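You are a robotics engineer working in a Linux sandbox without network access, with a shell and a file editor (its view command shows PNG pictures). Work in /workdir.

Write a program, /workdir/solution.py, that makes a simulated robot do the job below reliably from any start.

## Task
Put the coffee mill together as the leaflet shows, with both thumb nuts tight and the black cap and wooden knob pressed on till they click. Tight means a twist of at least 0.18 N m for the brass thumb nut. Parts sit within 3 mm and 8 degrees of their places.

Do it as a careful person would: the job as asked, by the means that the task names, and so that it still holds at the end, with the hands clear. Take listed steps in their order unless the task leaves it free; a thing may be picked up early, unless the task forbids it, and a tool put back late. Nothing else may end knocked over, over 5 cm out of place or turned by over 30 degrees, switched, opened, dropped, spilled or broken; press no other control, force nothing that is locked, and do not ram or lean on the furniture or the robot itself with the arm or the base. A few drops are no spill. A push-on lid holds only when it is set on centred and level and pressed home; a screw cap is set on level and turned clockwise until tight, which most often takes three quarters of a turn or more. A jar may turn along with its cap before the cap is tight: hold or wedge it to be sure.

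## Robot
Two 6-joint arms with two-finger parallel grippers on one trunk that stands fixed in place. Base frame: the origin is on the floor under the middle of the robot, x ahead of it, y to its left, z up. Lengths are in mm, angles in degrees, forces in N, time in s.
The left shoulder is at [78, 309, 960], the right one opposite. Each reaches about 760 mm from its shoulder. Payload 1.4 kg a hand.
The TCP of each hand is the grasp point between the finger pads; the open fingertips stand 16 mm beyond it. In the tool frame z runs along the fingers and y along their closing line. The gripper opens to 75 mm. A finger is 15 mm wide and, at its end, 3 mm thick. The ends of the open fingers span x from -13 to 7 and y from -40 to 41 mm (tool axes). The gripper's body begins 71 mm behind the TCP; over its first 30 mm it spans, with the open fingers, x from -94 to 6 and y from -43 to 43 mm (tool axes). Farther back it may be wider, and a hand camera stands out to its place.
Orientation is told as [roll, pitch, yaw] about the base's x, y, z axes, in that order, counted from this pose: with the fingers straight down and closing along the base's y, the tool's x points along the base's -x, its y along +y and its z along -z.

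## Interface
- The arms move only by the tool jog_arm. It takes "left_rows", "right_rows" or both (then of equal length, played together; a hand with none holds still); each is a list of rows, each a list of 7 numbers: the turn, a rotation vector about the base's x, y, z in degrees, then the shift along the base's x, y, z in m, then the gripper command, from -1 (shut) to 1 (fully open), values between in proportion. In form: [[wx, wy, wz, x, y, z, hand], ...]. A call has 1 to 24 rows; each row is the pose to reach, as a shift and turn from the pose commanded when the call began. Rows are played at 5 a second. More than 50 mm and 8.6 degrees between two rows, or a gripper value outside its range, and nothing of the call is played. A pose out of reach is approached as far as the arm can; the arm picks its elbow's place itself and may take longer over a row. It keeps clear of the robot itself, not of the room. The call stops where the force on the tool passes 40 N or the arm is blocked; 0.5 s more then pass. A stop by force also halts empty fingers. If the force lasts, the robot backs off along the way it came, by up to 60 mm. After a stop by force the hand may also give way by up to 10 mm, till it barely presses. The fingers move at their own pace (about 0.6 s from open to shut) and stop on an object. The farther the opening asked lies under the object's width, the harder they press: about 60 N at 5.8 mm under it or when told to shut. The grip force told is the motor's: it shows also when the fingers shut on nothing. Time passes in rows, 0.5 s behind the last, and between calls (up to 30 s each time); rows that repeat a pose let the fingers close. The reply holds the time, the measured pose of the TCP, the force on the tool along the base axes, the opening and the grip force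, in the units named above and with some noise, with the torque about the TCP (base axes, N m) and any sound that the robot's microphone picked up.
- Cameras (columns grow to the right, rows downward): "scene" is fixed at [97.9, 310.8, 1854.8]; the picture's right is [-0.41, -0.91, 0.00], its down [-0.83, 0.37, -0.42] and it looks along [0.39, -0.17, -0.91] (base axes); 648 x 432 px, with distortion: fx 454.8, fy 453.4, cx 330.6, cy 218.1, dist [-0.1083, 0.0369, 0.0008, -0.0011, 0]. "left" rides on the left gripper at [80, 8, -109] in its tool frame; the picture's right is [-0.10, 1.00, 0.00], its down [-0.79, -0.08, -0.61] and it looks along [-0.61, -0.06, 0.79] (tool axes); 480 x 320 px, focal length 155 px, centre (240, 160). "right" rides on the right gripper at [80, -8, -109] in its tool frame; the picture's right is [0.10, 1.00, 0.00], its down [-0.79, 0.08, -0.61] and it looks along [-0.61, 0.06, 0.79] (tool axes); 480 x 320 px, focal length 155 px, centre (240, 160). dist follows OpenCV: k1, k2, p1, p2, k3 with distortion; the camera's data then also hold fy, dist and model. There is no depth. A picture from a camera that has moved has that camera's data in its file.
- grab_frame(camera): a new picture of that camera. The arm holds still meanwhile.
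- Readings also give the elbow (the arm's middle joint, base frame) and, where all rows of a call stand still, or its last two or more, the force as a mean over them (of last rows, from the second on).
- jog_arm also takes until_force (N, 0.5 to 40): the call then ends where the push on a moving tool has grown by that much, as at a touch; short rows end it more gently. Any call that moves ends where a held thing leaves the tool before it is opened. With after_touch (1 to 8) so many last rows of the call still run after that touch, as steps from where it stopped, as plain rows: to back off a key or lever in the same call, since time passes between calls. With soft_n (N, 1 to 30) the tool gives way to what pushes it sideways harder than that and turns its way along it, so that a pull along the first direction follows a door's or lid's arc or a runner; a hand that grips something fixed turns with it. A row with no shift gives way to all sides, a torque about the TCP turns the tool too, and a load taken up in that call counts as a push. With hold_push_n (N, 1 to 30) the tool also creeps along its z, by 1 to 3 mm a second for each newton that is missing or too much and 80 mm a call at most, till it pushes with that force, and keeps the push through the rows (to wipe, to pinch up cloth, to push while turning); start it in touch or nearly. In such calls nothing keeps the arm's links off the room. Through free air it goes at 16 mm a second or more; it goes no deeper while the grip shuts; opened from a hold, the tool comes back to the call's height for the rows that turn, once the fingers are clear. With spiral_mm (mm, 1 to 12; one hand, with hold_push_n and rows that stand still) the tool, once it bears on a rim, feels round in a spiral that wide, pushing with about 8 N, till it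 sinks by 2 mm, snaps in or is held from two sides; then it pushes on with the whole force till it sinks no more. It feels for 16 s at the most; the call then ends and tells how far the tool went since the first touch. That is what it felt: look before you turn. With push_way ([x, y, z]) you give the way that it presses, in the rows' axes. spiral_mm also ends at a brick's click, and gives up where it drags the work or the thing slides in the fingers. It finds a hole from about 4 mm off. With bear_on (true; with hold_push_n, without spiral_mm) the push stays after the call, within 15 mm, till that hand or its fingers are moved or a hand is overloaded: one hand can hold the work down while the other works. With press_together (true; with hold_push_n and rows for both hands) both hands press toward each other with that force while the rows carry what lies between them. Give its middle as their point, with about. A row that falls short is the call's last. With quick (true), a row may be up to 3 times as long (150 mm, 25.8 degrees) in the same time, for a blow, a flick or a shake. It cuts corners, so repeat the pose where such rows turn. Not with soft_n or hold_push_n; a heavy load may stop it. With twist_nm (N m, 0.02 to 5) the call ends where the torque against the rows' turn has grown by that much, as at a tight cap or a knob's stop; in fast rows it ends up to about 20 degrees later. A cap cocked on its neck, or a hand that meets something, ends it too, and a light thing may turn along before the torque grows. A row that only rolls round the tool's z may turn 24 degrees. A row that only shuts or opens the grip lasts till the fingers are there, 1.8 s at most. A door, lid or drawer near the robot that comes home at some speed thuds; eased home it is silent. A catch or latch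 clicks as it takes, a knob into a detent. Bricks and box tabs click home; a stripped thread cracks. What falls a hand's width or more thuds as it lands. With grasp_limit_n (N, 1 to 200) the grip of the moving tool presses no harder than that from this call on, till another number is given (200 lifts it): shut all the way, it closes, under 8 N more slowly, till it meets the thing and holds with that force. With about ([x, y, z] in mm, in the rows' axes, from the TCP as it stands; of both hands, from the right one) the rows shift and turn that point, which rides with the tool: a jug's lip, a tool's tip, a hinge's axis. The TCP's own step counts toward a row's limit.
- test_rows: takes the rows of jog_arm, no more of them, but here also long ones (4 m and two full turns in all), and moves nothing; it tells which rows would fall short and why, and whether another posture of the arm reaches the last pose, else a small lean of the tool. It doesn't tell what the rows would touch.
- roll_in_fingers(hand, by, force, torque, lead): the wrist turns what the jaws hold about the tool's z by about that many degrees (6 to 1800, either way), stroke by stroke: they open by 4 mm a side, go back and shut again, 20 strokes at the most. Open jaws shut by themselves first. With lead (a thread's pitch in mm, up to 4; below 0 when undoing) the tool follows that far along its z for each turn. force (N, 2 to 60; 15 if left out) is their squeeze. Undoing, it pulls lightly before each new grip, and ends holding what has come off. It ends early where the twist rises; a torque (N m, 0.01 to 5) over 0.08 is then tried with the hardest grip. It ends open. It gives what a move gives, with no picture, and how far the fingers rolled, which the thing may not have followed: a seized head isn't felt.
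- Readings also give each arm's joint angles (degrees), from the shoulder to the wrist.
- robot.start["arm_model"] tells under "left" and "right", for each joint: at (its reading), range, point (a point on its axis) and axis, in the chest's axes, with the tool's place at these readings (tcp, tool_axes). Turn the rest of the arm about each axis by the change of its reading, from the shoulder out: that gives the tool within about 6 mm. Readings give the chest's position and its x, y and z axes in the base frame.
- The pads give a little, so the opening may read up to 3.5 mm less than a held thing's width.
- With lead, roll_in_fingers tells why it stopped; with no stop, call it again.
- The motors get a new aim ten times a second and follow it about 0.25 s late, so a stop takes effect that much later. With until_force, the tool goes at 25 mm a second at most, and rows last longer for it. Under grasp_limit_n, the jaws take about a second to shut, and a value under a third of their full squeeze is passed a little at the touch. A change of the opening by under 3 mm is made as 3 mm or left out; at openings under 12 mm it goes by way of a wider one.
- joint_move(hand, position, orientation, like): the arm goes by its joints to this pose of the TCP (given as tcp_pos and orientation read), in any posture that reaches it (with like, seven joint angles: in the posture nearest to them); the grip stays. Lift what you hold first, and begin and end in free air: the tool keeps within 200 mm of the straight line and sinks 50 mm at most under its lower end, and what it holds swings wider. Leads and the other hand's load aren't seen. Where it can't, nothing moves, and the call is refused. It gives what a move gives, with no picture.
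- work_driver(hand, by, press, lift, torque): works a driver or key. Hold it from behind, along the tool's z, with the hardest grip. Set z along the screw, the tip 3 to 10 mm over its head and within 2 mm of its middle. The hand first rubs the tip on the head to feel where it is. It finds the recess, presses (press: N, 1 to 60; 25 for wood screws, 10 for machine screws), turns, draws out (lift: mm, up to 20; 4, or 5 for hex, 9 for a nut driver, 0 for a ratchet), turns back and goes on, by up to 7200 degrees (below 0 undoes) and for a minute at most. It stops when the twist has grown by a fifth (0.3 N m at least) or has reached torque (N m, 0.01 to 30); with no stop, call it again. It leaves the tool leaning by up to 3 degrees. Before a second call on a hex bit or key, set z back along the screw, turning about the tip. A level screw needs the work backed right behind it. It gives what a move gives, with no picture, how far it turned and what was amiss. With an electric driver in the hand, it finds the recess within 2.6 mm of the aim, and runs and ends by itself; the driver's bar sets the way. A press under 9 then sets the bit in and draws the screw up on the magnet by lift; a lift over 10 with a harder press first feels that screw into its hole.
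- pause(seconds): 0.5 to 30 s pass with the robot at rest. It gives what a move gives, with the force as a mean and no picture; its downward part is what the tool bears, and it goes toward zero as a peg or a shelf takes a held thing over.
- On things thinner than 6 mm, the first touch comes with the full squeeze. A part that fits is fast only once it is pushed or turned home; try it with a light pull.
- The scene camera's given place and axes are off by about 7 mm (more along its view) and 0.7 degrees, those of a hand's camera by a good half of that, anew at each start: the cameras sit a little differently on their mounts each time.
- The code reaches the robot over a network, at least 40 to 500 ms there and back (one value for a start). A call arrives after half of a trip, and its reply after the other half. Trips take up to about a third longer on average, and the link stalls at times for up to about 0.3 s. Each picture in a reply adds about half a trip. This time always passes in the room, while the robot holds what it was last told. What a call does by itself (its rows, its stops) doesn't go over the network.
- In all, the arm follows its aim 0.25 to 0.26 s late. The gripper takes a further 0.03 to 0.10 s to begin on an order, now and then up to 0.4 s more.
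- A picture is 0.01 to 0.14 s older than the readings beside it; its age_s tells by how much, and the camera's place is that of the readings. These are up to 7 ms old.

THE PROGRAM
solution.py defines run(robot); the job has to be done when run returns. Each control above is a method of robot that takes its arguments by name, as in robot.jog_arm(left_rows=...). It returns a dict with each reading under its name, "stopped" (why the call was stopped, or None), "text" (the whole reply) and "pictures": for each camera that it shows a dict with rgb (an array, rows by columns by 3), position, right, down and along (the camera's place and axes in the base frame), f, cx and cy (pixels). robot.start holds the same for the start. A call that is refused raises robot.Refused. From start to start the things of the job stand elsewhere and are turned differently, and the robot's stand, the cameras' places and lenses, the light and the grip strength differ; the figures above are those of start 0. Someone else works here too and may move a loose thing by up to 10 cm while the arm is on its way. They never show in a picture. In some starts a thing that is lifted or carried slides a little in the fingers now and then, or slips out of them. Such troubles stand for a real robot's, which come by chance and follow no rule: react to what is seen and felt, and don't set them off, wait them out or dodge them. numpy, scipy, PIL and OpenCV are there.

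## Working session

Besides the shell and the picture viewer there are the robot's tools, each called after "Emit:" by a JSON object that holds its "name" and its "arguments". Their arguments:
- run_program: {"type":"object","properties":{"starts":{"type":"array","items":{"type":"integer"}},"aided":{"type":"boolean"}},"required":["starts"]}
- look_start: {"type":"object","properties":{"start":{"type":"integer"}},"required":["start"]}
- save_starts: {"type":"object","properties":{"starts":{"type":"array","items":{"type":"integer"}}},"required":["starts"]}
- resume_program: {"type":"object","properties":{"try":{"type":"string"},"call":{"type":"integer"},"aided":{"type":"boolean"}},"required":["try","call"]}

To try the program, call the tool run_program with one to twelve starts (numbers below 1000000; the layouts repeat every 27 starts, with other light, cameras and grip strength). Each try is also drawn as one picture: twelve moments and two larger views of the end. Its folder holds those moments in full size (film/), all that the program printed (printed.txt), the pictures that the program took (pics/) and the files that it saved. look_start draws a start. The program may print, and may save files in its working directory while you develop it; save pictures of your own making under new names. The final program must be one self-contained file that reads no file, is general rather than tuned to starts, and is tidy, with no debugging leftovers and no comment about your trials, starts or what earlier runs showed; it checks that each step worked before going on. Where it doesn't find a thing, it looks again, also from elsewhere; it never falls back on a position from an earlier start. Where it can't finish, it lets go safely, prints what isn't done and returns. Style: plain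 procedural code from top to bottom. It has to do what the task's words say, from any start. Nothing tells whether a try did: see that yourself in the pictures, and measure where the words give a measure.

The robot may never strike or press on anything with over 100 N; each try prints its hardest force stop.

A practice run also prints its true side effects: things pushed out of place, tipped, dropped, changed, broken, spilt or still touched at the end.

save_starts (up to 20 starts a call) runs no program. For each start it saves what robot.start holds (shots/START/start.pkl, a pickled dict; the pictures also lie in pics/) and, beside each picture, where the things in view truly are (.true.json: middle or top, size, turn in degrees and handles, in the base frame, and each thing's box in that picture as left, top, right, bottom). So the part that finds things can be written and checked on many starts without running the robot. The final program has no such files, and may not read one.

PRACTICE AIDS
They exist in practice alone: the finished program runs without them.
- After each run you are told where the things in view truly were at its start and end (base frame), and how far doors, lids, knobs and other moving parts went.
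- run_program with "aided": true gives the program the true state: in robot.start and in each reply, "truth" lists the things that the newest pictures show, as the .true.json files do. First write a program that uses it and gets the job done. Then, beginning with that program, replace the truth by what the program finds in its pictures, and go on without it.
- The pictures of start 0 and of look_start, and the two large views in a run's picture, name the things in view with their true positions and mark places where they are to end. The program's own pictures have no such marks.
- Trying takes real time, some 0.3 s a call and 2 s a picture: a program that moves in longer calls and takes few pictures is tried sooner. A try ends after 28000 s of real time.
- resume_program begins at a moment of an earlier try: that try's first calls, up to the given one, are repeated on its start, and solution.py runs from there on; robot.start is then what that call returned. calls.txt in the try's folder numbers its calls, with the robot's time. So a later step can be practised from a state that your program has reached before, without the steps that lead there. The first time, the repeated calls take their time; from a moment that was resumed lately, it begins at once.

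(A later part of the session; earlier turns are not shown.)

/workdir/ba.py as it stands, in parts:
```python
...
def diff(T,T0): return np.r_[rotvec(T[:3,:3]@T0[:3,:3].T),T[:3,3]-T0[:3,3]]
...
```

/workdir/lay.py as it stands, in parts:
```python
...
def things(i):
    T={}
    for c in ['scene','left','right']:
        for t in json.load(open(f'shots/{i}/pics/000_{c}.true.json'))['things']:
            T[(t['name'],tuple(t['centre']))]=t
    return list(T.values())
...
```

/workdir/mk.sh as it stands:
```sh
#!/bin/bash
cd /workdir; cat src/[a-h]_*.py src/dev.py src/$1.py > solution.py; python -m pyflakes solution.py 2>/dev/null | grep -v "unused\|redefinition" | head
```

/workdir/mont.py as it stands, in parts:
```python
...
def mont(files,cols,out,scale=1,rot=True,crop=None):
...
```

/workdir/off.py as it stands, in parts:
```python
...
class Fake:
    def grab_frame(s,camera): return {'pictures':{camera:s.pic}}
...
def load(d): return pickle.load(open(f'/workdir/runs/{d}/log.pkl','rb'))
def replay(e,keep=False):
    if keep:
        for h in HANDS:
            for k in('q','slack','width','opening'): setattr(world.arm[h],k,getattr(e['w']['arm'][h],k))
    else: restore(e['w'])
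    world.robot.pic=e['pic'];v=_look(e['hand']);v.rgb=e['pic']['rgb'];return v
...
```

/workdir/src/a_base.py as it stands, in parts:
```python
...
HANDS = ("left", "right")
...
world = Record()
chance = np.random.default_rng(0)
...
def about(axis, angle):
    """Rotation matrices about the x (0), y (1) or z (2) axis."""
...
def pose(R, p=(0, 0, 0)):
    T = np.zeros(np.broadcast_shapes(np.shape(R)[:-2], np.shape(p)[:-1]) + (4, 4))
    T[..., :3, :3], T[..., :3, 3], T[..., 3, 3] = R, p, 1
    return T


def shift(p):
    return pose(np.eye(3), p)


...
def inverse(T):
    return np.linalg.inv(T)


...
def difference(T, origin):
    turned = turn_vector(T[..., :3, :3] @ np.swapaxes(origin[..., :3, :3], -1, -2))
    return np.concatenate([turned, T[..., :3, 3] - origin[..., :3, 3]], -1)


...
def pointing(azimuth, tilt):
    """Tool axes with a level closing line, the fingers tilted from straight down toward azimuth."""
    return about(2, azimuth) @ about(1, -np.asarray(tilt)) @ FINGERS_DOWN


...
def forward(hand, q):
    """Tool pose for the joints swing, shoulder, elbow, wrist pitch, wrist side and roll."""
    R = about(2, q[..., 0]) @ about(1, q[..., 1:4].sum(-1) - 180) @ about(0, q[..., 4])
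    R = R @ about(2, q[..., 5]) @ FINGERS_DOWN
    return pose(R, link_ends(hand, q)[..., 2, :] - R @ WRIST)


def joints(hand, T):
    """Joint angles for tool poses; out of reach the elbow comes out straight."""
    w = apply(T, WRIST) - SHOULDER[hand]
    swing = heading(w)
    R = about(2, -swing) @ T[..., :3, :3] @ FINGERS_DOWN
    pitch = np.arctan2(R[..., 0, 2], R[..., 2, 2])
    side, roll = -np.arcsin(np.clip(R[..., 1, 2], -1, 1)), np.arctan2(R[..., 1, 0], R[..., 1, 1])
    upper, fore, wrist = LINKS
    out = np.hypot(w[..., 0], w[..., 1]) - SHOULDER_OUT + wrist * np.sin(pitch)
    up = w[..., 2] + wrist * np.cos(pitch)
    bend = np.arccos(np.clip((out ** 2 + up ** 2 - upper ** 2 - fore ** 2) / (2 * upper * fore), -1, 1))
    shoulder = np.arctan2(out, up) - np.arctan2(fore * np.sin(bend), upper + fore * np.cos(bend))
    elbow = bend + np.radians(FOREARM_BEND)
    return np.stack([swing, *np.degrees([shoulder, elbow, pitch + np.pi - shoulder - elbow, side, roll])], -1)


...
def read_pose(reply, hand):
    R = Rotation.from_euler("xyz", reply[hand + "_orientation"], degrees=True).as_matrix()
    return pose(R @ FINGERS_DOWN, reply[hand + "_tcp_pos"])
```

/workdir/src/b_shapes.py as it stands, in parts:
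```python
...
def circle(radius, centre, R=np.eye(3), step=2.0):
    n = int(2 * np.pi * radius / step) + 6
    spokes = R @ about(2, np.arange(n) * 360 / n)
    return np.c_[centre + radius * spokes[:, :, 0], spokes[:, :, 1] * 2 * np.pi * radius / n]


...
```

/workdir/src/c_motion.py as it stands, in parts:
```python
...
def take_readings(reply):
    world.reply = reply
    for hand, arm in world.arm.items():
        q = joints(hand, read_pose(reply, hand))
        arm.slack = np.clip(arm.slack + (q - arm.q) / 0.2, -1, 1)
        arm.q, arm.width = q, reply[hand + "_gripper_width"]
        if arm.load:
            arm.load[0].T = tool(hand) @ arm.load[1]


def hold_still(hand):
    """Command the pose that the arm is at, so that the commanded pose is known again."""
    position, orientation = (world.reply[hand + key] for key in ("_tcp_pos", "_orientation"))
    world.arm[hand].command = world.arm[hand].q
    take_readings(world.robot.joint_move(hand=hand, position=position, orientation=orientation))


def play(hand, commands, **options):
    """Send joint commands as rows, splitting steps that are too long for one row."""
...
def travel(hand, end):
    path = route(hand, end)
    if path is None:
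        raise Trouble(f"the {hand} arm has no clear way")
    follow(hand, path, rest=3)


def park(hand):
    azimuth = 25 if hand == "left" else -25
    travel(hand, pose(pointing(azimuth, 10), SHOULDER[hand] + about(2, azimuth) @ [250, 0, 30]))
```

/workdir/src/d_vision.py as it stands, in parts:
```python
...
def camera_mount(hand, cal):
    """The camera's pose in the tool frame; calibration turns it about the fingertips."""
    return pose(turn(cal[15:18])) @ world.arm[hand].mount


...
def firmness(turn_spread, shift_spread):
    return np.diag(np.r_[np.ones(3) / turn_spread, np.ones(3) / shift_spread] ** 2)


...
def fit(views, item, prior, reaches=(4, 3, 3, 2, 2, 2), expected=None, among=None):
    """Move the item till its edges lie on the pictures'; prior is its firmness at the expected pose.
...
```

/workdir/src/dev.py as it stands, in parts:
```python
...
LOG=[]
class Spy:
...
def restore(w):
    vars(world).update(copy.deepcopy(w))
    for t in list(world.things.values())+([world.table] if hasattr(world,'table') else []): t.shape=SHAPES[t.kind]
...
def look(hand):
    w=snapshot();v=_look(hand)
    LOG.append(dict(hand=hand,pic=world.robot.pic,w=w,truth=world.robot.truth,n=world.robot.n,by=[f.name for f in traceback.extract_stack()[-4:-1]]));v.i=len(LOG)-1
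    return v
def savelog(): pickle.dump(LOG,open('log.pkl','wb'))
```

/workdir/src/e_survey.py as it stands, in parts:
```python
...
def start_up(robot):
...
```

Emit:
{"name": "run_program", "arguments": {"starts": [0,8], "aided": true}}

```text
start 0: the program ran to its end; ended at 68 s after 46 calls; force stops 0; side effects: none; picture: runs/012_start0/film.png
truly, at the start (base frame, mm): grounds drawer middle [523.0, -332.0, 761.0], turned -16.0 degrees; ring burr middle [524.0, 345.0, 749.0], turned 86.0 degrees; burr spindle middle [683.0, 69.0, 806.0], turned -53.0 degrees; bean hopper middle [420.0, -49.0, 763.0], turned -48.0 degrees; brass bush middle [432.0, 346.0, 749.0], turned 161.0 degrees; hopper lid middle [545.0, 497.0, 752.0], turned 77.0 degrees; grind dial middle [452.0, 112.0, 749.0], turned 45.0 degrees; mill crank middle [567.0, -209.0, 755.0], turned -157.0 degrees; brass thumb nut middle [659.0, -200.0, 749.0], turned 104.0 degrees; brass thumb nut middle [539.0, -133.0, 749.0], turned 80.0 degrees; black spindle cap middle [477.0, 217.0, 750.0], turned -174.0 degrees; wooden crank knob middle [426.0, -208.0, 754.0], turned 67.0 degrees; leaflet middle [679.0, 456.0, 888.0], turned -93.0 degrees
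truly, at the end (base frame, mm): grounds drawer middle [523.0, -332.0, 761.0], turned -16.0 degrees; ring burr middle [524.0, 345.0, 749.0], turned 86.0 degrees; burr spindle middle [683.0, 69.0, 806.0], turned -53.0 degrees; bean hopper middle [420.0, -49.0, 763.0], turned -48.0 degrees; brass bush middle [432.0, 346.0, 749.0], turned 161.0 degrees; hopper lid middle [545.0, 497.0, 752.0], turned 77.0 degrees; grind dial middle [452.0, 112.0, 749.0], turned 45.0 degrees; mill crank middle [567.0, -209.0, 755.0], turned -157.0 degrees; brass thumb nut middle [659.0, -200.0, 749.0], turned 104.0 degrees; brass thumb nut middle [539.0, -133.0, 749.0], turned 80.0 degrees; black spindle cap middle [477.0, 217.0, 750.0], turned -174.0 degrees; wooden crank knob middle [426.0, -208.0, 754.0], turned 67.0 degrees; leaflet middle [679.0, 456.0, 888.0], turned -93.0 degrees
1 1.2 [4 3 6 1] [12  2  2  0] [ 5 -7  0  0] [-3  9  2  0] [-3 -2 -4 -1] [-3 -2 -4 -1]
1 1.5 [-15  -2  -5   3] [26 12  3  0] [ 1 -1  4  0] [ 5 23  9  0] [ 7 16 14 -2] [18 16  3 -2]
1 1.8 [-2  6  2 -5] [43 52 10 15] [41 42  8  4] [  2 -10  -8  10] [ 5 -1  5 21] [16 11  6 11]
1 2.1 [ -1  -7  -7 -10] [81 62 40 45] [49 17 19 30] [12 15 -9 -5] [15  4 17 23] [37 27 20 15]
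1 2.5 [  8   3  -8 -12] [116  80  86  66] [31 27 38 72] [25 22 16 -7] [17 31 35 43] [32 35 29 45]
1 3.0 [23 14 -6  5] [142 123 128 101] [46 41 58 40] [35 51 30 51] [37 33 47 24] [44 28 43 26]
2 1.1 [ 1 -6 -9  0] [37 37  2  2] [28 27  3 -2] [ 9 -1 -1  4] [-11  11  16   0] [-1 12  6  0]
2 1.3 [-9  4  5 -2] [46 37 19 12] [12 -4  3 12] [  4  71  16 -10] [15  9 17 18] [29 18 18  9]
2 1.5 [-1  3 -2 -6] [80 58 58 54] [54  9 36  9] [ 6 59  2 14] [ 1 -5 11 20] [24  5  2 13]
2 1.8 [10  9  2 -5] [110 116  84  91] [41 84 -3 42] [ 9 -8 28 -2] [11 22 13 39] [39 17 30 35]
t: 67.4
left_tcp_pos: [285.1, 404.9, 992.7]
left_orientation: [0.1, -11.1, 24.9]
left_wrist_force: [2.0, 2.0, 2.0]
left_wrist_torque: [0.03, 0.04, 0.01]
left_gripper_width: 75.1
left_gripper_force: 0.0
left_joint angles: [-24.9, -5.8, 0.0, 106.3, 68.4, 90.1, 0.0]
left_elbow: [53.7, 297.1, 1223.0]
right_tcp_pos: [549.2, -259.0, 873.1]
right_orientation: [-2.3, -43.8, 8.2]
right_wrist_force: [-3.1, 0.0, 0.9]
right_wrist_torque: [0.02, 0.01, -0.03]
right_gripper_width: 75.1
right_gripper_force: 0.1
right_joint angles: [5.0, 25.8, 0.0, 106.6, 3.8, 90.1, -2.3]
right_elbow: [194.2, -288.0, 1197.8]
right joints allow a turn about the tool's z of: [120.0, -110.0]
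chest position: [-0.1, 0.1, 960.0]
chest axes: [[1.0, 0.0, 0.0], [0.0, 1.0, 0.0], [0.0, 0.0, 1.0]]

start 8: the program ran to its end; ended at 69 s after 46 calls; force stops 0; side effects: none; picture: runs/012_start8/film.png
truly, at the start (base frame, mm): grounds drawer middle [618.0, -213.0, 761.0], turned 97.0 degrees; ring burr middle [527.0, 169.0, 749.0], turned -17.0 degrees; burr spindle middle [543.0, 248.0, 806.0], turned 87.0 degrees; bean hopper middle [486.0, -338.0, 763.0], turned -178.0 degrees; brass bush middle [500.0, 469.0, 749.0], turned 60.0 degrees; hopper lid middle [420.0, 219.0, 752.0], turned 44.0 degrees; grind dial middle [452.0, 392.0, 749.0], turned -1.0 degrees; mill crank middle [560.0, -465.0, 755.0], turned -3.0 degrees; brass thumb nut middle [493.0, -141.0, 749.0], turned -137.0 degrees; brass thumb nut middle [475.0, -197.0, 749.0], turned -128.0 degrees; black spindle cap middle [527.0, 390.0, 750.0], turned -180.0 degrees; wooden crank knob middle [430.0, -96.0, 754.0], turned -35.0 degrees; leaflet middle [694.0, 367.0, 888.0], turned -97.0 degrees
truly, at the end (base frame, mm): grounds drawer middle [618.0, -213.0, 761.0], turned 97.0 degrees; ring burr middle [527.0, 169.0, 749.0], turned -17.0 degrees; burr spindle middle [543.0, 248.0, 806.0], turned 87.0 degrees; bean hopper middle [486.0, -338.0, 763.0], turned -178.0 degrees; brass bush middle [500.0, 469.0, 749.0], turned 60.0 degrees; hopper lid middle [420.0, 219.0, 752.0], turned 44.0 degrees; grind dial middle [452.0, 392.0, 749.0], turned -1.0 degrees; mill crank middle [560.0, -465.0, 755.0], turned -3.0 degrees; brass thumb nut middle [493.0, -141.0, 749.0], turned -137.0 degrees; brass thumb nut middle [475.0, -197.0, 749.0], turned -128.0 degrees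; black spindle cap middle [527.0, 390.0, 750.0], turned -180.0 degrees; wooden crank knob middle [430.0, -96.0, 754.0], turned -35.0 degrees; leaflet middle [694.0, 367.0, 888.0], turned -97.0 degrees
1 1.2 [-4  4  4 -1] [2 4 2 1] [-2 10 -2 -1] [ 4 -6  4  2] [ 10 -13  -3   8] [10 -3 -3  8]
1 1.5 [ -4  -2 -12   4] [ 2  7 -1 -1] [ 3  9  8 17] [-1  8  1 -9] [10  6 19 12] [10 16  8 11]
1 1.8 [-7 -2  1 -8] [22 25 12  6] [ 3  1 18 58] [ -1  14  14 -12] [ 9 -5 17  6] [20 16  6  4]
1 2.1 [-3 -8 -9  6] [51 36 40 32] [12 17 56 51] [19 -1 -7  0] [19  6 10 18] [32 28 -1 17]
1 2.5 [ 9 11 -7 -6] [80 69 62 25] [51 14 55 18] [-1 35 -4  7] [17 12 32 24] [31 36 35 26]
1 3.0 [24  9  1  9] [166 139 121  63] [128  85  58  25] [28 33 12 47] [28 40 47 29] [42 45 45 30]
2 1.1 [-1 -7 -9  1] [41 40 -1 -3] [56 63  6 -5] [ 6 -3 -8 12] [-5 13 16  0] [14 12  6 -1]
2 1.3 [ -5   1 -11  -7] [25 22 -3 10] [26  1  8 25] [10  2 -1 -5] [ 5  6 15 19] [25 29 15 19]
2 1.5 [-2  3  1  1] [34 69 31 37] [ 9 99 26 24] [34  1 -6  4] [19 -7 13  5] [ 8 11 14  7]
2 1.8 [-4 -4 -1 -1] [109  90  76  52] [44 13 45 55] [15 56 -9  6] [24 39 26 39] [41 34 32 29]
t: 68.8
left_tcp_pos: [285.2, 404.5, 993.8]
left_orientation: [0.0, -11.1, 25.0]
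left_wrist_force: [2.6, 1.9, 2.6]
left_wrist_torque: [0.0, 0.08, -0.01]
left_gripper_width: 75.0
left_gripper_force: 0.1
left_joint angles: [-24.9, -5.8, 0.0, 106.0, 68.6, 90.0, 0.1]
left_elbow: [54.0, 297.0, 1223.1]
right_tcp_pos: [545.8, -263.9, 869.8]
right_orientation: [-2.4, -43.2, 8.2]
right_wrist_force: [-2.9, -0.8, -1.0]
right_wrist_torque: [0.0, 0.0, -0.04]
right_gripper_width: 75.0
right_gripper_force: 0.0
right_joint angles: [4.4, 25.7, 0.0, 107.3, 3.7, 89.8, -2.7]
right_elbow: [194.1, -290.0, 1197.9]
right joints allow a turn about the tool's z of: [120.0, -110.0]
chest position: [-0.1, -0.1, 960.0]
chest axes: [[1.0, 0.0, 0.0], [0.0, 1.0, 0.0], [0.0, 0.0, 1.0]]
```

```bash
cd /workdir && cat > src/ex4.py <<'E'
def run(robot):
    start_up(Spy(robot));OUT=[]
    for h in HANDS: park(h)
    base=np.array([.3,1.35,.75,.58,.65,.6]);off=np.array([0,-.05,-.25,0,0,0])
    for h,T in(('right',pose(pointing(5,45),[540,-270,900])),('left',pose(pointing(-30,35),[480,100,950]))):
        arm=world.arm[h];travel(h,T)
        def rec(c): OUT.append(dict(h=h,c=c,q=arm.q,**{k:world.reply[h+k2] for k,k2 in dict(p='_tcp_pos',o='_orientation',j='_joint angles',f='_wrist_force',m='_wrist_torque').items()}))
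        q=arm.q+off
        for n in range(8): play(h,[q]);rec([q])
        for n in range(3): p=robot.grab_frame(camera=h)['pictures'][h];print(p['position'].tolist(),p['right'].tolist())
        for n in range(90):
            q=arm.q;k=chance.uniform(1.1,[4,2.3,2.8,3.3,3,3])*chance.choice([-1,0,1],6,p=[.4,.2,.4])
            c=[q+off+k*base,q+off];play(h,c);rec(c)
        park(h)
    pickle.dump(OUT,open('out.pkl','wb'))
E
./mk.sh ex4
```

```text
(no output)
```

Emit:
{"name": "run_program", "arguments": {"starts": [0], "aided": true}}

```text
start 0: the program ran to its end; ended at 268 s after 210 calls; force stops 0; side effects: none; picture: runs/013_start0/film.png
truly, at the start (base frame, mm): grounds drawer middle [523.0, -332.0, 761.0], turned -16.0 degrees; ring burr middle [524.0, 345.0, 749.0], turned 86.0 degrees; burr spindle middle [683.0, 69.0, 806.0], turned -53.0 degrees; bean hopper middle [420.0, -49.0, 763.0], turned -48.0 degrees; brass bush middle [432.0, 346.0, 749.0], turned 161.0 degrees; hopper lid middle [545.0, 497.0, 752.0], turned 77.0 degrees; grind dial middle [452.0, 112.0, 749.0], turned 45.0 degrees; mill crank middle [567.0, -209.0, 755.0], turned -157.0 degrees; brass thumb nut middle [659.0, -200.0, 749.0], turned 104.0 degrees; brass thumb nut middle [539.0, -133.0, 749.0], turned 80.0 degrees; black spindle cap middle [477.0, 217.0, 750.0], turned -174.0 degrees; wooden crank knob middle [426.0, -208.0, 754.0], turned 67.0 degrees; leaflet middle [679.0, 456.0, 888.0], turned -93.0 degrees
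truly, at the end (base frame, mm): grounds drawer middle [523.0, -332.0, 761.0], turned -16.0 degrees; ring burr middle [524.0, 345.0, 749.0], turned 86.0 degrees; burr spindle middle [683.0, 69.0, 806.0], turned -53.0 degrees; bean hopper middle [420.0, -49.0, 763.0], turned -48.0 degrees; brass bush middle [432.0, 346.0, 749.0], turned 161.0 degrees; hopper lid middle [545.0, 497.0, 752.0], turned 77.0 degrees; grind dial middle [452.0, 112.0, 749.0], turned 45.0 degrees; mill crank middle [567.0, -209.0, 755.0], turned -157.0 degrees; brass thumb nut middle [659.0, -200.0, 749.0], turned 104.0 degrees; brass thumb nut middle [539.0, -133.0, 749.0], turned 80.0 degrees; black spindle cap middle [477.0, 217.0, 750.0], turned -174.0 degrees; wooden crank knob middle [426.0, -208.0, 754.0], turned 67.0 degrees; leaflet middle [679.0, 456.0, 888.0], turned -93.0 degrees
[407.4, -283.9, 915.8] [-0.1718, 0.9827, -0.0685]
[407.4, -283.9, 915.8] [-0.1718, 0.9827, -0.0685]
[407.4, -283.9, 915.8] [-0.1718, 0.9827, -0.0685]
[368.6, 170.9, 992.1] [0.5719, 0.8187, 0.0506]
[368.6, 170.9, 992.1] [0.5719, 0.8187, 0.0506]
[368.6, 170.9, 992.1] [0.5719, 0.8187, 0.0506]
```

```bash
cd /workdir && cat > t4.py <<'E'
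exec(open('off.py').read())
O=pickle.load(open(sorted(glob.glob('runs/*/out.pkl'))[-1],'rb'))
for h in HANDS:
    o=[e for e in O if e['h']==h]
    for e in o[3:8]: print(e['p'],e['o'],e['j'],e['f'])
    J=np.array([e['j'] for e in o])[:,[0,1,3,4,5,6]];Q=np.array([e['q'] for e in o])
    print([np.polyfit(J[:,k],Q[:,k],1).round(2) for k in range(6)])
E
python t4.py; python -c "import matplotlib" 
```

```text
[476.2, 98.4, 949.9] [-0.4, -35.1, -30.2] [25.0, 20.2, 0.0, 91.7, 33.2, 86.7, -4.2] [0.9, -0.2, 0.7]
[476.2, 98.4, 949.9] [-0.4, -35.1, -30.2] [25.0, 20.2, 0.0, 91.7, 33.2, 86.7, -4.2] [1.1, -0.5, 1.1]
[476.2, 98.4, 949.9] [-0.4, -35.1, -30.2] [25.0, 20.2, 0.0, 91.7, 33.2, 86.7, -4.2] [1.2, -0.4, 0.8]
[476.2, 98.4, 949.9] [-0.4, -35.1, -30.2] [25.0, 20.2, 0.0, 91.7, 33.2, 86.7, -4.2] [0.4, -0.2, 0.6]
[476.2, 98.4, 949.9] [-0.4, -35.1, -30.2] [25.0, 20.2, 0.0, 91.7, 33.2, 86.7, -4.2] [-0.2, -0.2, 0.7]
[array([-0.98, -0.57]), array([1.  , 0.02]), array([0.99, 0.53]), array([ 1.01, -0.28]), array([  1.  , -90.29]), array([ 0.97, -0.16])]
[539.0, -263.2, 894.4] [0.0, -44.7, 5.9] [4.1, 21.2, 0.0, 108.4, 5.7, 88.7, -1.3] [-0.8, -0.2, 0.5]
[539.0, -263.2, 894.4] [0.0, -44.7, 5.9] [4.1, 21.2, 0.0, 108.4, 5.7, 88.7, -1.3] [-0.9, -0.8, 0.4]
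[539.0, -263.2, 894.4] [0.0, -44.7, 5.9] [4.1, 21.2, 0.0, 108.4, 5.7, 88.7, -1.3] [-0.8, 0.4, 0.2]
[539.0, -263.2, 894.4] [0.0, -44.7, 5.9] [4.1, 21.2, 0.0, 108.4, 5.7, 88.7, -1.3] [-0.2, -0.2, -0.1]
[539.0, -263.2, 894.4] [0.0, -44.7, 5.9] [4.1, 21.2, 0.0, 108.4, 5.7, 88.7, -1.3] [-0.7, -0.4, -0.4]
[array([ 1.02, -0.12]), array([1.  , 0.04]), array([0.99, 0.53]), array([1., 0.]), array([-0.99, 89.09]), array([-1., -0.])]Traceback (most recent call last):
  File "<string>", line 1, in <module>
    import matplotlib
ModuleNotFoundError: No module named 'matplotlib'
```

```bash
cd /workdir && cat > t4.py <<'E'
exec(open('off.py').read())
O=pickle.load(open(sorted(glob.glob('runs/*/out.pkl'))[-1],'rb'));ims=[]
for h in HANDS:
    o=[e for e in O if e['h']==h];Q=[]
    for e in o:
        j=np.array(e['j'])[[0,1,3,4,5,6]]-[0,0,0,0,90,0];j=j*([-1,1,1,1,1,1] if h=='left' else [1,1,1,1,-1,-1])
        T=forward(h,e['q']);J=difference(forward(h,e['q']+np.eye(6)*.01),T).T*100
        Q.append(e['q']+np.linalg.solve(J.T@J+np.eye(6),j-e['q']))
    Q=np.array(Q);print((Q-[e['q'] for e in o]).std(0))
    A=np.array([e['c'][0] for e in o[8:]])-Q[7:-1];D=np.diff(Q[7:],axis=0)
    for k in range(6):
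        m=np.zeros((300,250,3),np.uint8);m[150]=80;m[:,125]=80;sx=120/np.abs(A[:,k]).max();m[::30,::5]=60
        for x in np.arange(-3,3.1,.5):
            if abs(x*sx)<124: m[::5,int(125+x*sx)]=60
        for a,d in zip(A[:,k],D[:,k]): cv2.circle(m,(int(125+a*sx),int(150-d*300)),1,(0,255,0),-1)
        m[:,0]=255;m[0]=255;ims.append(m)
mont(ims,6,'v/a.png',rot=False)
E
python t4.py
```

```text
[0.01 0.03 0.05 0.05 0.03 0.02]
[0.01 0.01 0.04 0.05 0.04 0.02]
```

View /workdir/v/a.png

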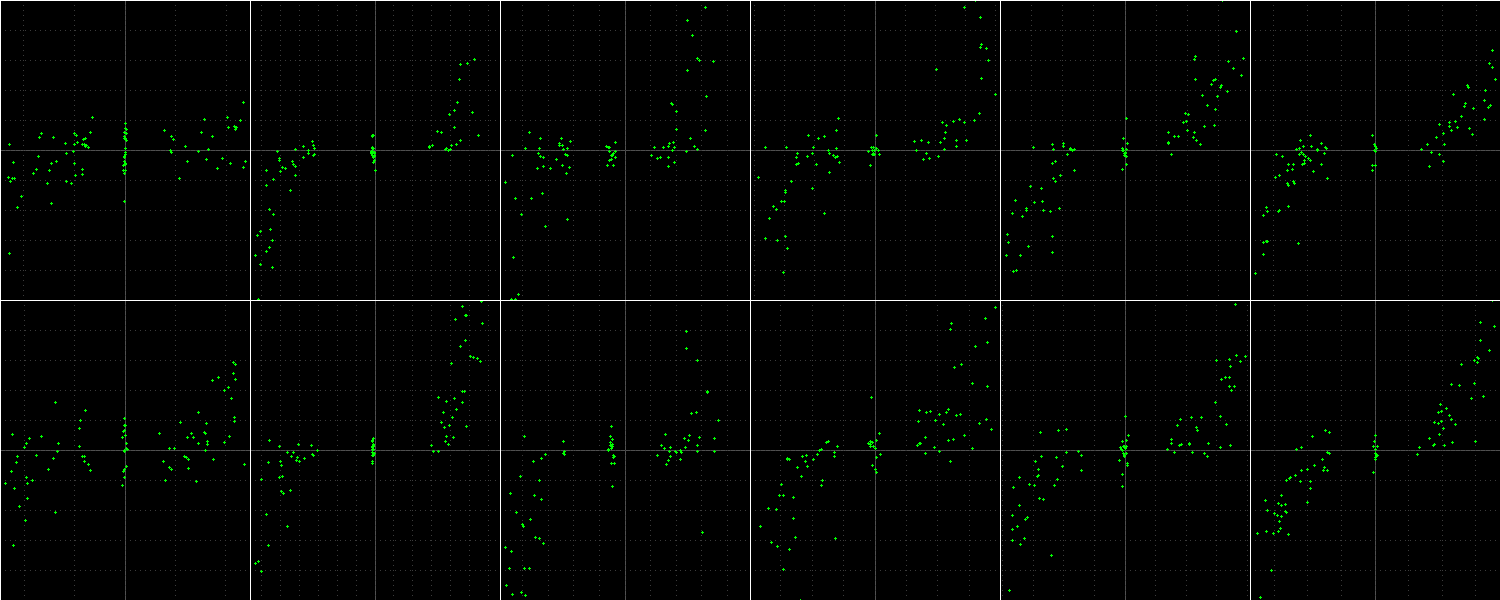

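```bash
cd /workdir && cat >> t4.py <<'E'
E
sed -i 's/^    for k in range(6):$/    for k in (0,2,3):\n        X=np.c_[A[1:],np.delete(D[1:],k,1),D[:-1,k],A[:-1,k],np.ones(len(A)-1)];c=np.linalg.lstsq(X,D[1:,k],rcond=None)[0];print(h,k,c,D[1:,k].std().round(3),(D[1:,k]-X@c).std().round(3))\n    print(np.c_[A[:14,0],D[:14,0]].T)\n    for k in range(6):/' t4.py; python t4.py
```

```text
[0.01 0.03 0.05 0.05 0.03 0.02]
left 0 [ 0.06  0.    0.01  0.02  0.03  0.02 -0.02  0.   -0.12 -0.27 -0.19  0.03  0.01  0.  ] 0.078 0.056
left 2 [-0.04 -0.01  0.14  0.1   0.02  0.03  0.09 -0.11 -0.69 -0.1  -0.14 -0.01 -0.03  0.02] 0.259 0.149
left 3 [ 0.   -0.01  0.07  0.13  0.    0.02 -0.39  0.01 -0.34 -0.07 -0.05 -0.22  0.01  0.03] 0.2 0.1
[[-0.84 -0.58  1.02 -0.49  0.46 -0.02  0.81 -0.   -1.13  0.86  0.61  0.91 -0.    0.75]
 [ 0.04 -0.01  0.07  0.06  0.04 -0.07 -0.03 -0.08 -0.1   0.05 -0.04 -0.06  0.04  0.06]]
[0.01 0.01 0.04 0.05 0.04 0.02]
right 0 [ 0.09 -0.01  0.01  0.02  0.03  0.03  0.02 -0.04 -0.02 -0.36 -0.16  0.24 -0.01  0.01] 0.111 0.071
right 2 [ 0.05  0.01  0.16  0.08  0.08  0.02 -0.19 -0.07 -0.93 -0.5   0.18  0.1  -0.03 -0.01] 0.31 0.151
right 3 [ 0.02 -0.    0.07  0.12  0.05  0.01 -0.01  0.06 -0.42 -0.3   0.09 -0.1   0.02 -0.  ] 0.207 0.098
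[[ 0.88 -1.05  0.87 -0.02 -0.39 -0.67  0.71  0.68  0.45  0.38  0.63  1.04 -0.69 -0.02]
 [-0.03 -0.19  0.23  0.06  0.13 -0.   -0.1   0.04  0.01 -0.04 -0.06  0.05  0.16  0.04]]
```

```bash
cd /workdir && cat >> src/dev.py <<'E'
def resume(robot,w):
    restore(w);world.robot=Spy(robot)
    take_readings(robot.start if 'left_tcp_pos' in robot.start else world.robot.pause(seconds=0.5))
E
python - <<'E'
s=open('/workdir/src/a_base.py').read()
s+='''def read_joints(reply, hand):
    """Joint angles from the pose and the angles read together, which evens out their rounding."""
    T = read_pose(reply, hand)
    q = joints(hand, T)
    told = (np.delete(reply[hand + "_joint angles"], 2) - [0, 0, 0, 0, 90, 0]) * JOINT_SIGNS[hand]
    J = jacobian(hand, q)
    return q + np.linalg.solve(J.T @ J + np.eye(6), told - q)


'''
s=s.replace('''def joints(hand, T):''','''def jacobian(hand, q, point=(0, 0, 0)):
    """Turn and shift of a point of the tool per degree of each joint."""
    return 100 * difference(forward(hand, q + 0.01 * np.eye(6)) @ shift(point), forward(hand, q) @ shift(point)).T


def joints(hand, T):''')
s=s.replace("SAG = ",'JOINT_SIGNS = {"left": [-1, 1, 1, 1, 1, 1], "right": [1, 1, 1, 1, -1, -1]}\nSAG = ',1)
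open('/workdir/src/a_base.py','w').write(s)
s=open('/workdir/src/c_motion.py').read()
s=s.replace("q = joints(hand, read_pose(reply, hand))","q = read_joints(reply, hand)")
open('/workdir/src/c_motion.py','w').write(s)
E
cat > src/ex4.py <<'E'
def run(robot):
    resume(robot,pickle.load(open('/workdir/v/s_010_start0.pkl','rb'))[0]);world.room=world.room[:2]
    for h in HANDS: hold_still(h)
    base=np.array([.3,1.35,.75,.58,.65,.6]);off=np.array([0,-.05,-.25,0,0,0]);B=world.things['body'].T
    h='left';arm=world.arm[h];travel(h,pose(pointing(-22,35),B[:3,3]+[-10,0,150]));travel(h,pose(pointing(-22,35),B[:3,3]+[-10,0,110]))
    look(h)
    q=arm.q+off
    for j in (0,1,4):
        for a in (0,.4,.8,.4,0,-.4,-.8,-.4,0):
            play(h,[q+np.eye(6)[j]*a*base[j]]*2);look(h)
    for n in range(40):
        q=arm.q;k=chance.uniform(1.1,[4,2.3,2.8,3.3,3,3])*chance.choice([-1,0,1],6,p=[.3,.4,.3])
        play(h,[q+off+k*base,q+off]);look(h);LOG[-1]['k']=k
    savelog()
E
./mk.sh ex4
```

```text
(no output)
```

Emit:
{"name": "resume_program", "arguments": {"try": "010_start0", "call": 60, "aided": true}}

```text
start 0: the program ran to its end; ended at 283 s after 139 calls; force stops 0; side effects: none; picture: runs/014_start0/film.png
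truly, at the start (base frame, mm): grounds drawer middle [523.0, -332.0, 761.0], turned -16.0 degrees; ring burr middle [524.0, 345.0, 749.0], turned 86.0 degrees; burr spindle middle [683.0, 69.0, 806.0], turned -53.0 degrees; bean hopper middle [420.0, -49.0, 763.0], turned -48.0 degrees; brass bush middle [432.0, 346.0, 749.0], turned 161.0 degrees; hopper lid middle [545.0, 497.0, 752.0], turned 77.0 degrees; grind dial middle [452.0, 112.0, 749.0], turned 45.0 degrees; mill crank middle [567.0, -209.0, 755.0], turned -157.0 degrees; brass thumb nut middle [659.0, -200.0, 749.0], turned 104.0 degrees; brass thumb nut middle [539.0, -133.0, 749.0], turned 80.0 degrees; black spindle cap middle [477.0, 217.0, 750.0], turned -174.0 degrees; wooden crank knob middle [426.0, -208.0, 754.0], turned 67.0 degrees; leaflet middle [679.0, 456.0, 888.0], turned -93.0 degrees
truly, at the end (base frame, mm): grounds drawer middle [523.0, -332.0, 761.0], turned -16.0 degrees; ring burr middle [524.0, 345.0, 749.0], turned 86.0 degrees; burr spindle middle [683.0, 69.0, 806.0], turned -53.0 degrees; bean hopper middle [420.0, -49.0, 763.0], turned -48.0 degrees; brass bush middle [432.0, 346.0, 749.0], turned 161.0 degrees; hopper lid middle [545.0, 497.0, 752.0], turned 77.0 degrees; mill crank middle [567.0, -209.0, 755.0], turned -157.0 degrees; brass thumb nut middle [659.0, -200.0, 749.0], turned 104.0 degrees; brass thumb nut middle [539.0, -133.0, 749.0], turned 80.0 degrees; black spindle cap middle [477.0, 217.0, 750.0], turned -174.0 degrees; wooden crank knob middle [426.0, -208.0, 754.0], turned 67.0 degrees; leaflet middle [679.0, 456.0, 888.0], turned -93.0 degrees
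```

```bash
cd /workdir && cat > t4.py <<'E'
exec(open('off.py').read())
L=load(sorted(glob.glob('runs/*/log.pkl'))[-1].split('/')[1]);P=None
for n,e in enumerate(L):
    v=replay(e);a=world.arm['left'];B=world.things['body'];s=Record(**vars(B))
    fit([v],s,firmness(5,20),(4,3,3,2,2,2,2,2,2),among=());T=B.T@inverse(s.T)@v.T@inverse(camera_mount('left',a.cal))
    R=about(2,-v.q[0]);rd=forward('left',v.q)
    if P is None: P=(T[:3,3],rd[:3,3],v.q)
    t,r=R@(T[:3,3]-P[0]),R@(rd[:3,3]-P[1])
    if n<48: print(n,'cmd-q',(a.command-v.q)[[0,1,4]],'dq',(v.q-P[2])[[0,1,4]],'true',t,'true-read',t-r)
E
python t4.py
```

```text
0 cmd-q [0.   1.11 0.77] dq [0. 0. 0.] true [0. 0. 0.] true-read [0. 0. 0.]
1 cmd-q [0.02 0.08 0.1 ] dq [-0.04 -0.01 -0.08] true [-0.    0.01  0.  ] true-read [-0.22  0.59 -0.58]
2 cmd-q [0.13 0.09 0.1 ] dq [-0.02 -0.02 -0.08] true [ 0.01  0.01 -0.01] true-read [-0.18  0.48 -0.58]
3 cmd-q [0.23 0.1  0.12] dq [ 0.   -0.04 -0.1 ] true [ 0.   -0.    0.01] true-read [-0.12  0.27 -0.58]
4 cmd-q [0.12 0.09 0.11] dq [-0.01 -0.02 -0.09] true [ 0.01  0.   -0.  ] true-read [-0.14  0.37 -0.56]
5 cmd-q [0.04 0.09 0.09] dq [-0.05 -0.02 -0.08] true [0.01 0.   0.01] true-read [-0.15  0.73 -0.55]
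6 cmd-q [-0.01  0.18  0.08] dq [-0.13 -0.11 -0.06] true [0.01 0.01 0.  ] true-read [ 0.19  1.41 -0.67]
7 cmd-q [0.01 0.14 0.04] dq [-0.26 -0.08 -0.02] true [ 0.   -0.01  0.02] true-read [ 0.03  2.59 -0.58]
8 cmd-q [0.04 0.14 0.07] dq [-0.17 -0.07 -0.05] true [ 0.   -0.01  0.02] true-read [-0.15  1.75 -0.98]
9 cmd-q [0.06 0.19 0.1 ] dq [-0.07 -0.12 -0.08] true [-0.   -0.02  0.03] true-read [ 0.22  0.88 -0.74]
10 cmd-q [0.06 0.19 0.1 ] dq [-0.07 -0.12 -0.08] true [ 0.   -0.03  0.04] true-read [ 0.22  0.87 -0.74]
11 cmd-q [0.06 0.69 0.1 ] dq [-0.07 -0.09 -0.08] true [ 0.   -0.02  0.03] true-read [ 0.09  0.94 -0.57]
12 cmd-q [0.06 1.21 0.12] dq [-0.07 -0.06 -0.11] true [ 0.   -0.03  0.03] true-read [0.45 0.99 0.1 ]
13 cmd-q [0.06 0.72 0.12] dq [-0.07 -0.11 -0.11] true [ 0.   -0.02  0.03] true-read [ 0.43  0.99 -0.27]
14 cmd-q [0.03 0.18 0.14] dq [-0.04 -0.11 -0.13] true [ 0.   -0.01  0.03] true-read [ 0.2   0.71 -0.66]
15 cmd-q [ 0.02 -0.33  0.14] dq [-0.03 -0.14 -0.12] true [ 0.01 -0.02  0.04] true-read [ 0.09  0.65 -1.02]
16 cmd-q [ 0.05 -0.84  0.1 ] dq [-0.06 -0.17 -0.08] true [ 0.01 -0.02  0.04] true-read [-0.01  0.79 -1.41]
17 cmd-q [ 0.04 -0.33  0.1 ] dq [-0.05 -0.14 -0.08] true [-0.01 -0.02  0.05] true-read [-0.12  0.74 -1.21]
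18 cmd-q [0.07 0.18 0.09] dq [-0.08 -0.12 -0.07] true [-0.01 -0.02  0.05] true-read [-0.08  1.   -0.96]
19 cmd-q [0.07 0.18 0.09] dq [-0.08 -0.12 -0.07] true [ 0.   -0.01  0.05] true-read [-0.07  1.01 -0.96]
20 cmd-q [0.14 0.16 0.16] dq [-0.15 -0.09  0.11] true [ 0.03  0.26 -0.01] true-read [ 0.04  1.4  -0.79]
21 cmd-q [0.14 0.16 0.42] dq [-0.15 -0.09  0.12] true [ 0.03  0.25 -0.  ] true-read [ 0.03  1.39 -0.78]
22 cmd-q [0.14 0.16 0.16] dq [-0.15 -0.09  0.12] true [ 0.03  0.25 -0.01] true-read [ 0.03  1.39 -0.78]
23 cmd-q [0.09 0.17 0.01] dq [-0.1  -0.1   0.01] true [0.02 0.25 0.  ] true-read [ 0.04  1.19 -0.81]
24 cmd-q [ 0.16  0.14 -0.26] dq [-0.17 -0.07  0.01] true [ 0.02  0.25 -0.  ] true-read [-0.    1.84 -0.75]
25 cmd-q [ 0.06  0.14 -0.41] dq [-0.07 -0.07 -0.1 ] true [0.02 0.25 0.  ] true-read [-0.14  1.23 -0.86]
26 cmd-q [ 0.02  0.14 -0.14] dq [-0.03 -0.07 -0.1 ] true [0.02 0.24 0.  ] true-read [-0.14  0.83 -0.86]
27 cmd-q [0.02 0.14 0.07] dq [-0.03 -0.07 -0.05] true [0.02 0.25 0.  ] true-read [ 0.01  0.73 -0.77]
28 cmd-q [ 0.04 -0.01 -0.31] dq [-0.08 -0.05  0.27] true [-0.02  1.43  0.04] true-read [-0.31  1.37 -0.98]
29 cmd-q [ 0.04  0.03 -0.01] dq [-0.11 -0.05  0.32] true [0.25 1.2  0.31] true-read [-0.28  1.2  -0.99]
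30 cmd-q [ 0.05  0.1  -0.04] dq [-0.15 -0.12  0.36] true [1.3  1.21 2.39] true-read [-0.05  1.47 -1.01]
31 cmd-q [0.05 0.07 0.14] dq [-0.18 -0.12  0.17] true [1.07 0.53 2.3 ] true-read [ 0.05  1.7  -0.95]
32 cmd-q [0.12 0.17 0.29] dq [-0.28 -0.21 -0.14] true [ 1.33 -0.39  3.44] true-read [-0.22  2.66 -1.1 ]
33 cmd-q [ 0.1   0.01 -0.  ] dq [-0.39 -0.21 -0.16] true [ 1.55 -2.15  3.51] true-read [-0.14  2.14 -1.22]
34 cmd-q [-0.07  0.07  0.07] dq [-0.35 -0.21 -0.24] true [ 1.14 -2.53  3.03] true-read [-0.    1.91 -0.9 ]
35 cmd-q [-0.04 -0.35  0.03] dq [-0.35  0.18 -0.2 ] true [ 2.66 -2.59  3.09] true-read [-0.13  1.95 -1.05]
36 cmd-q [-0.02 -0.66  0.02] dq [-0.33  0.91 -0.18] true [ 5.87 -2.56  1.75] true-read [-0.23  1.77 -1.13]
37 cmd-q [-0.05  0.09 -0.21] dq [-0.3   0.83  0.03] true [ 5.6  -1.92  1.42] true-read [ 0.22  1.5  -1.04]
38 cmd-q [ 0.12 -0.04 -0.04] dq [-0.45  0.94  0.09] true [ 7.77 -1.86  3.26] true-read [-0.04  2.91 -0.76]
39 cmd-q [-0.03  0.05 -0.19] dq [-0.44  0.85  0.32] true [ 7.74 -0.59  3.23] true-read [ 0.01  3.3  -1.24]
40 cmd-q [ 0.08  0.09 -0.05] dq [-0.49  0.83  0.37] true [ 8.01 -1.88  3.54] true-read [ 0.19  2.64 -1.14]
41 cmd-q [ 0.12 -0.    0.05] dq [-0.61  0.89  0.29] true [ 8.02 -2.34  3.53] true-read [-0.09  3.56 -1.09]
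42 cmd-q [-0.03  0.15 -0.12] dq [-0.57  0.81  0.35] true [ 6.83 -1.97  2.92] true-read [ 0.2   3.36 -1.37]
43 cmd-q [-0.02  0.12  0.18] dq [-0.52  0.81  0.17] true [ 6.82 -2.49  3.07] true-read [ 0.3   2.87 -1.17]
44 cmd-q [-0.03  0.05 -0.03] dq [-0.49  0.89  0.22] true [ 6.82 -2.22  2.99] true-read [-0.05  2.51 -1.03]
45 cmd-q [-0.15  0.07  0.34] dq [-0.32  0.87 -0.13] true [10.   -2.9   7.02] true-read [-0.04  1.14 -1.4 ]
46 cmd-q [-0.02  0.07  0.04] dq [-0.34  0.84 -0.12] true [ 6.77 -3.07  3.19] true-read [ 0.    1.18 -1.21]
47 cmd-q [ 0.03  0.07 -0.01] dq [-0.35  0.84 -0.16] true [ 7.58 -3.03  4.17] true-read [ 0.18  1.38 -1.03]
```

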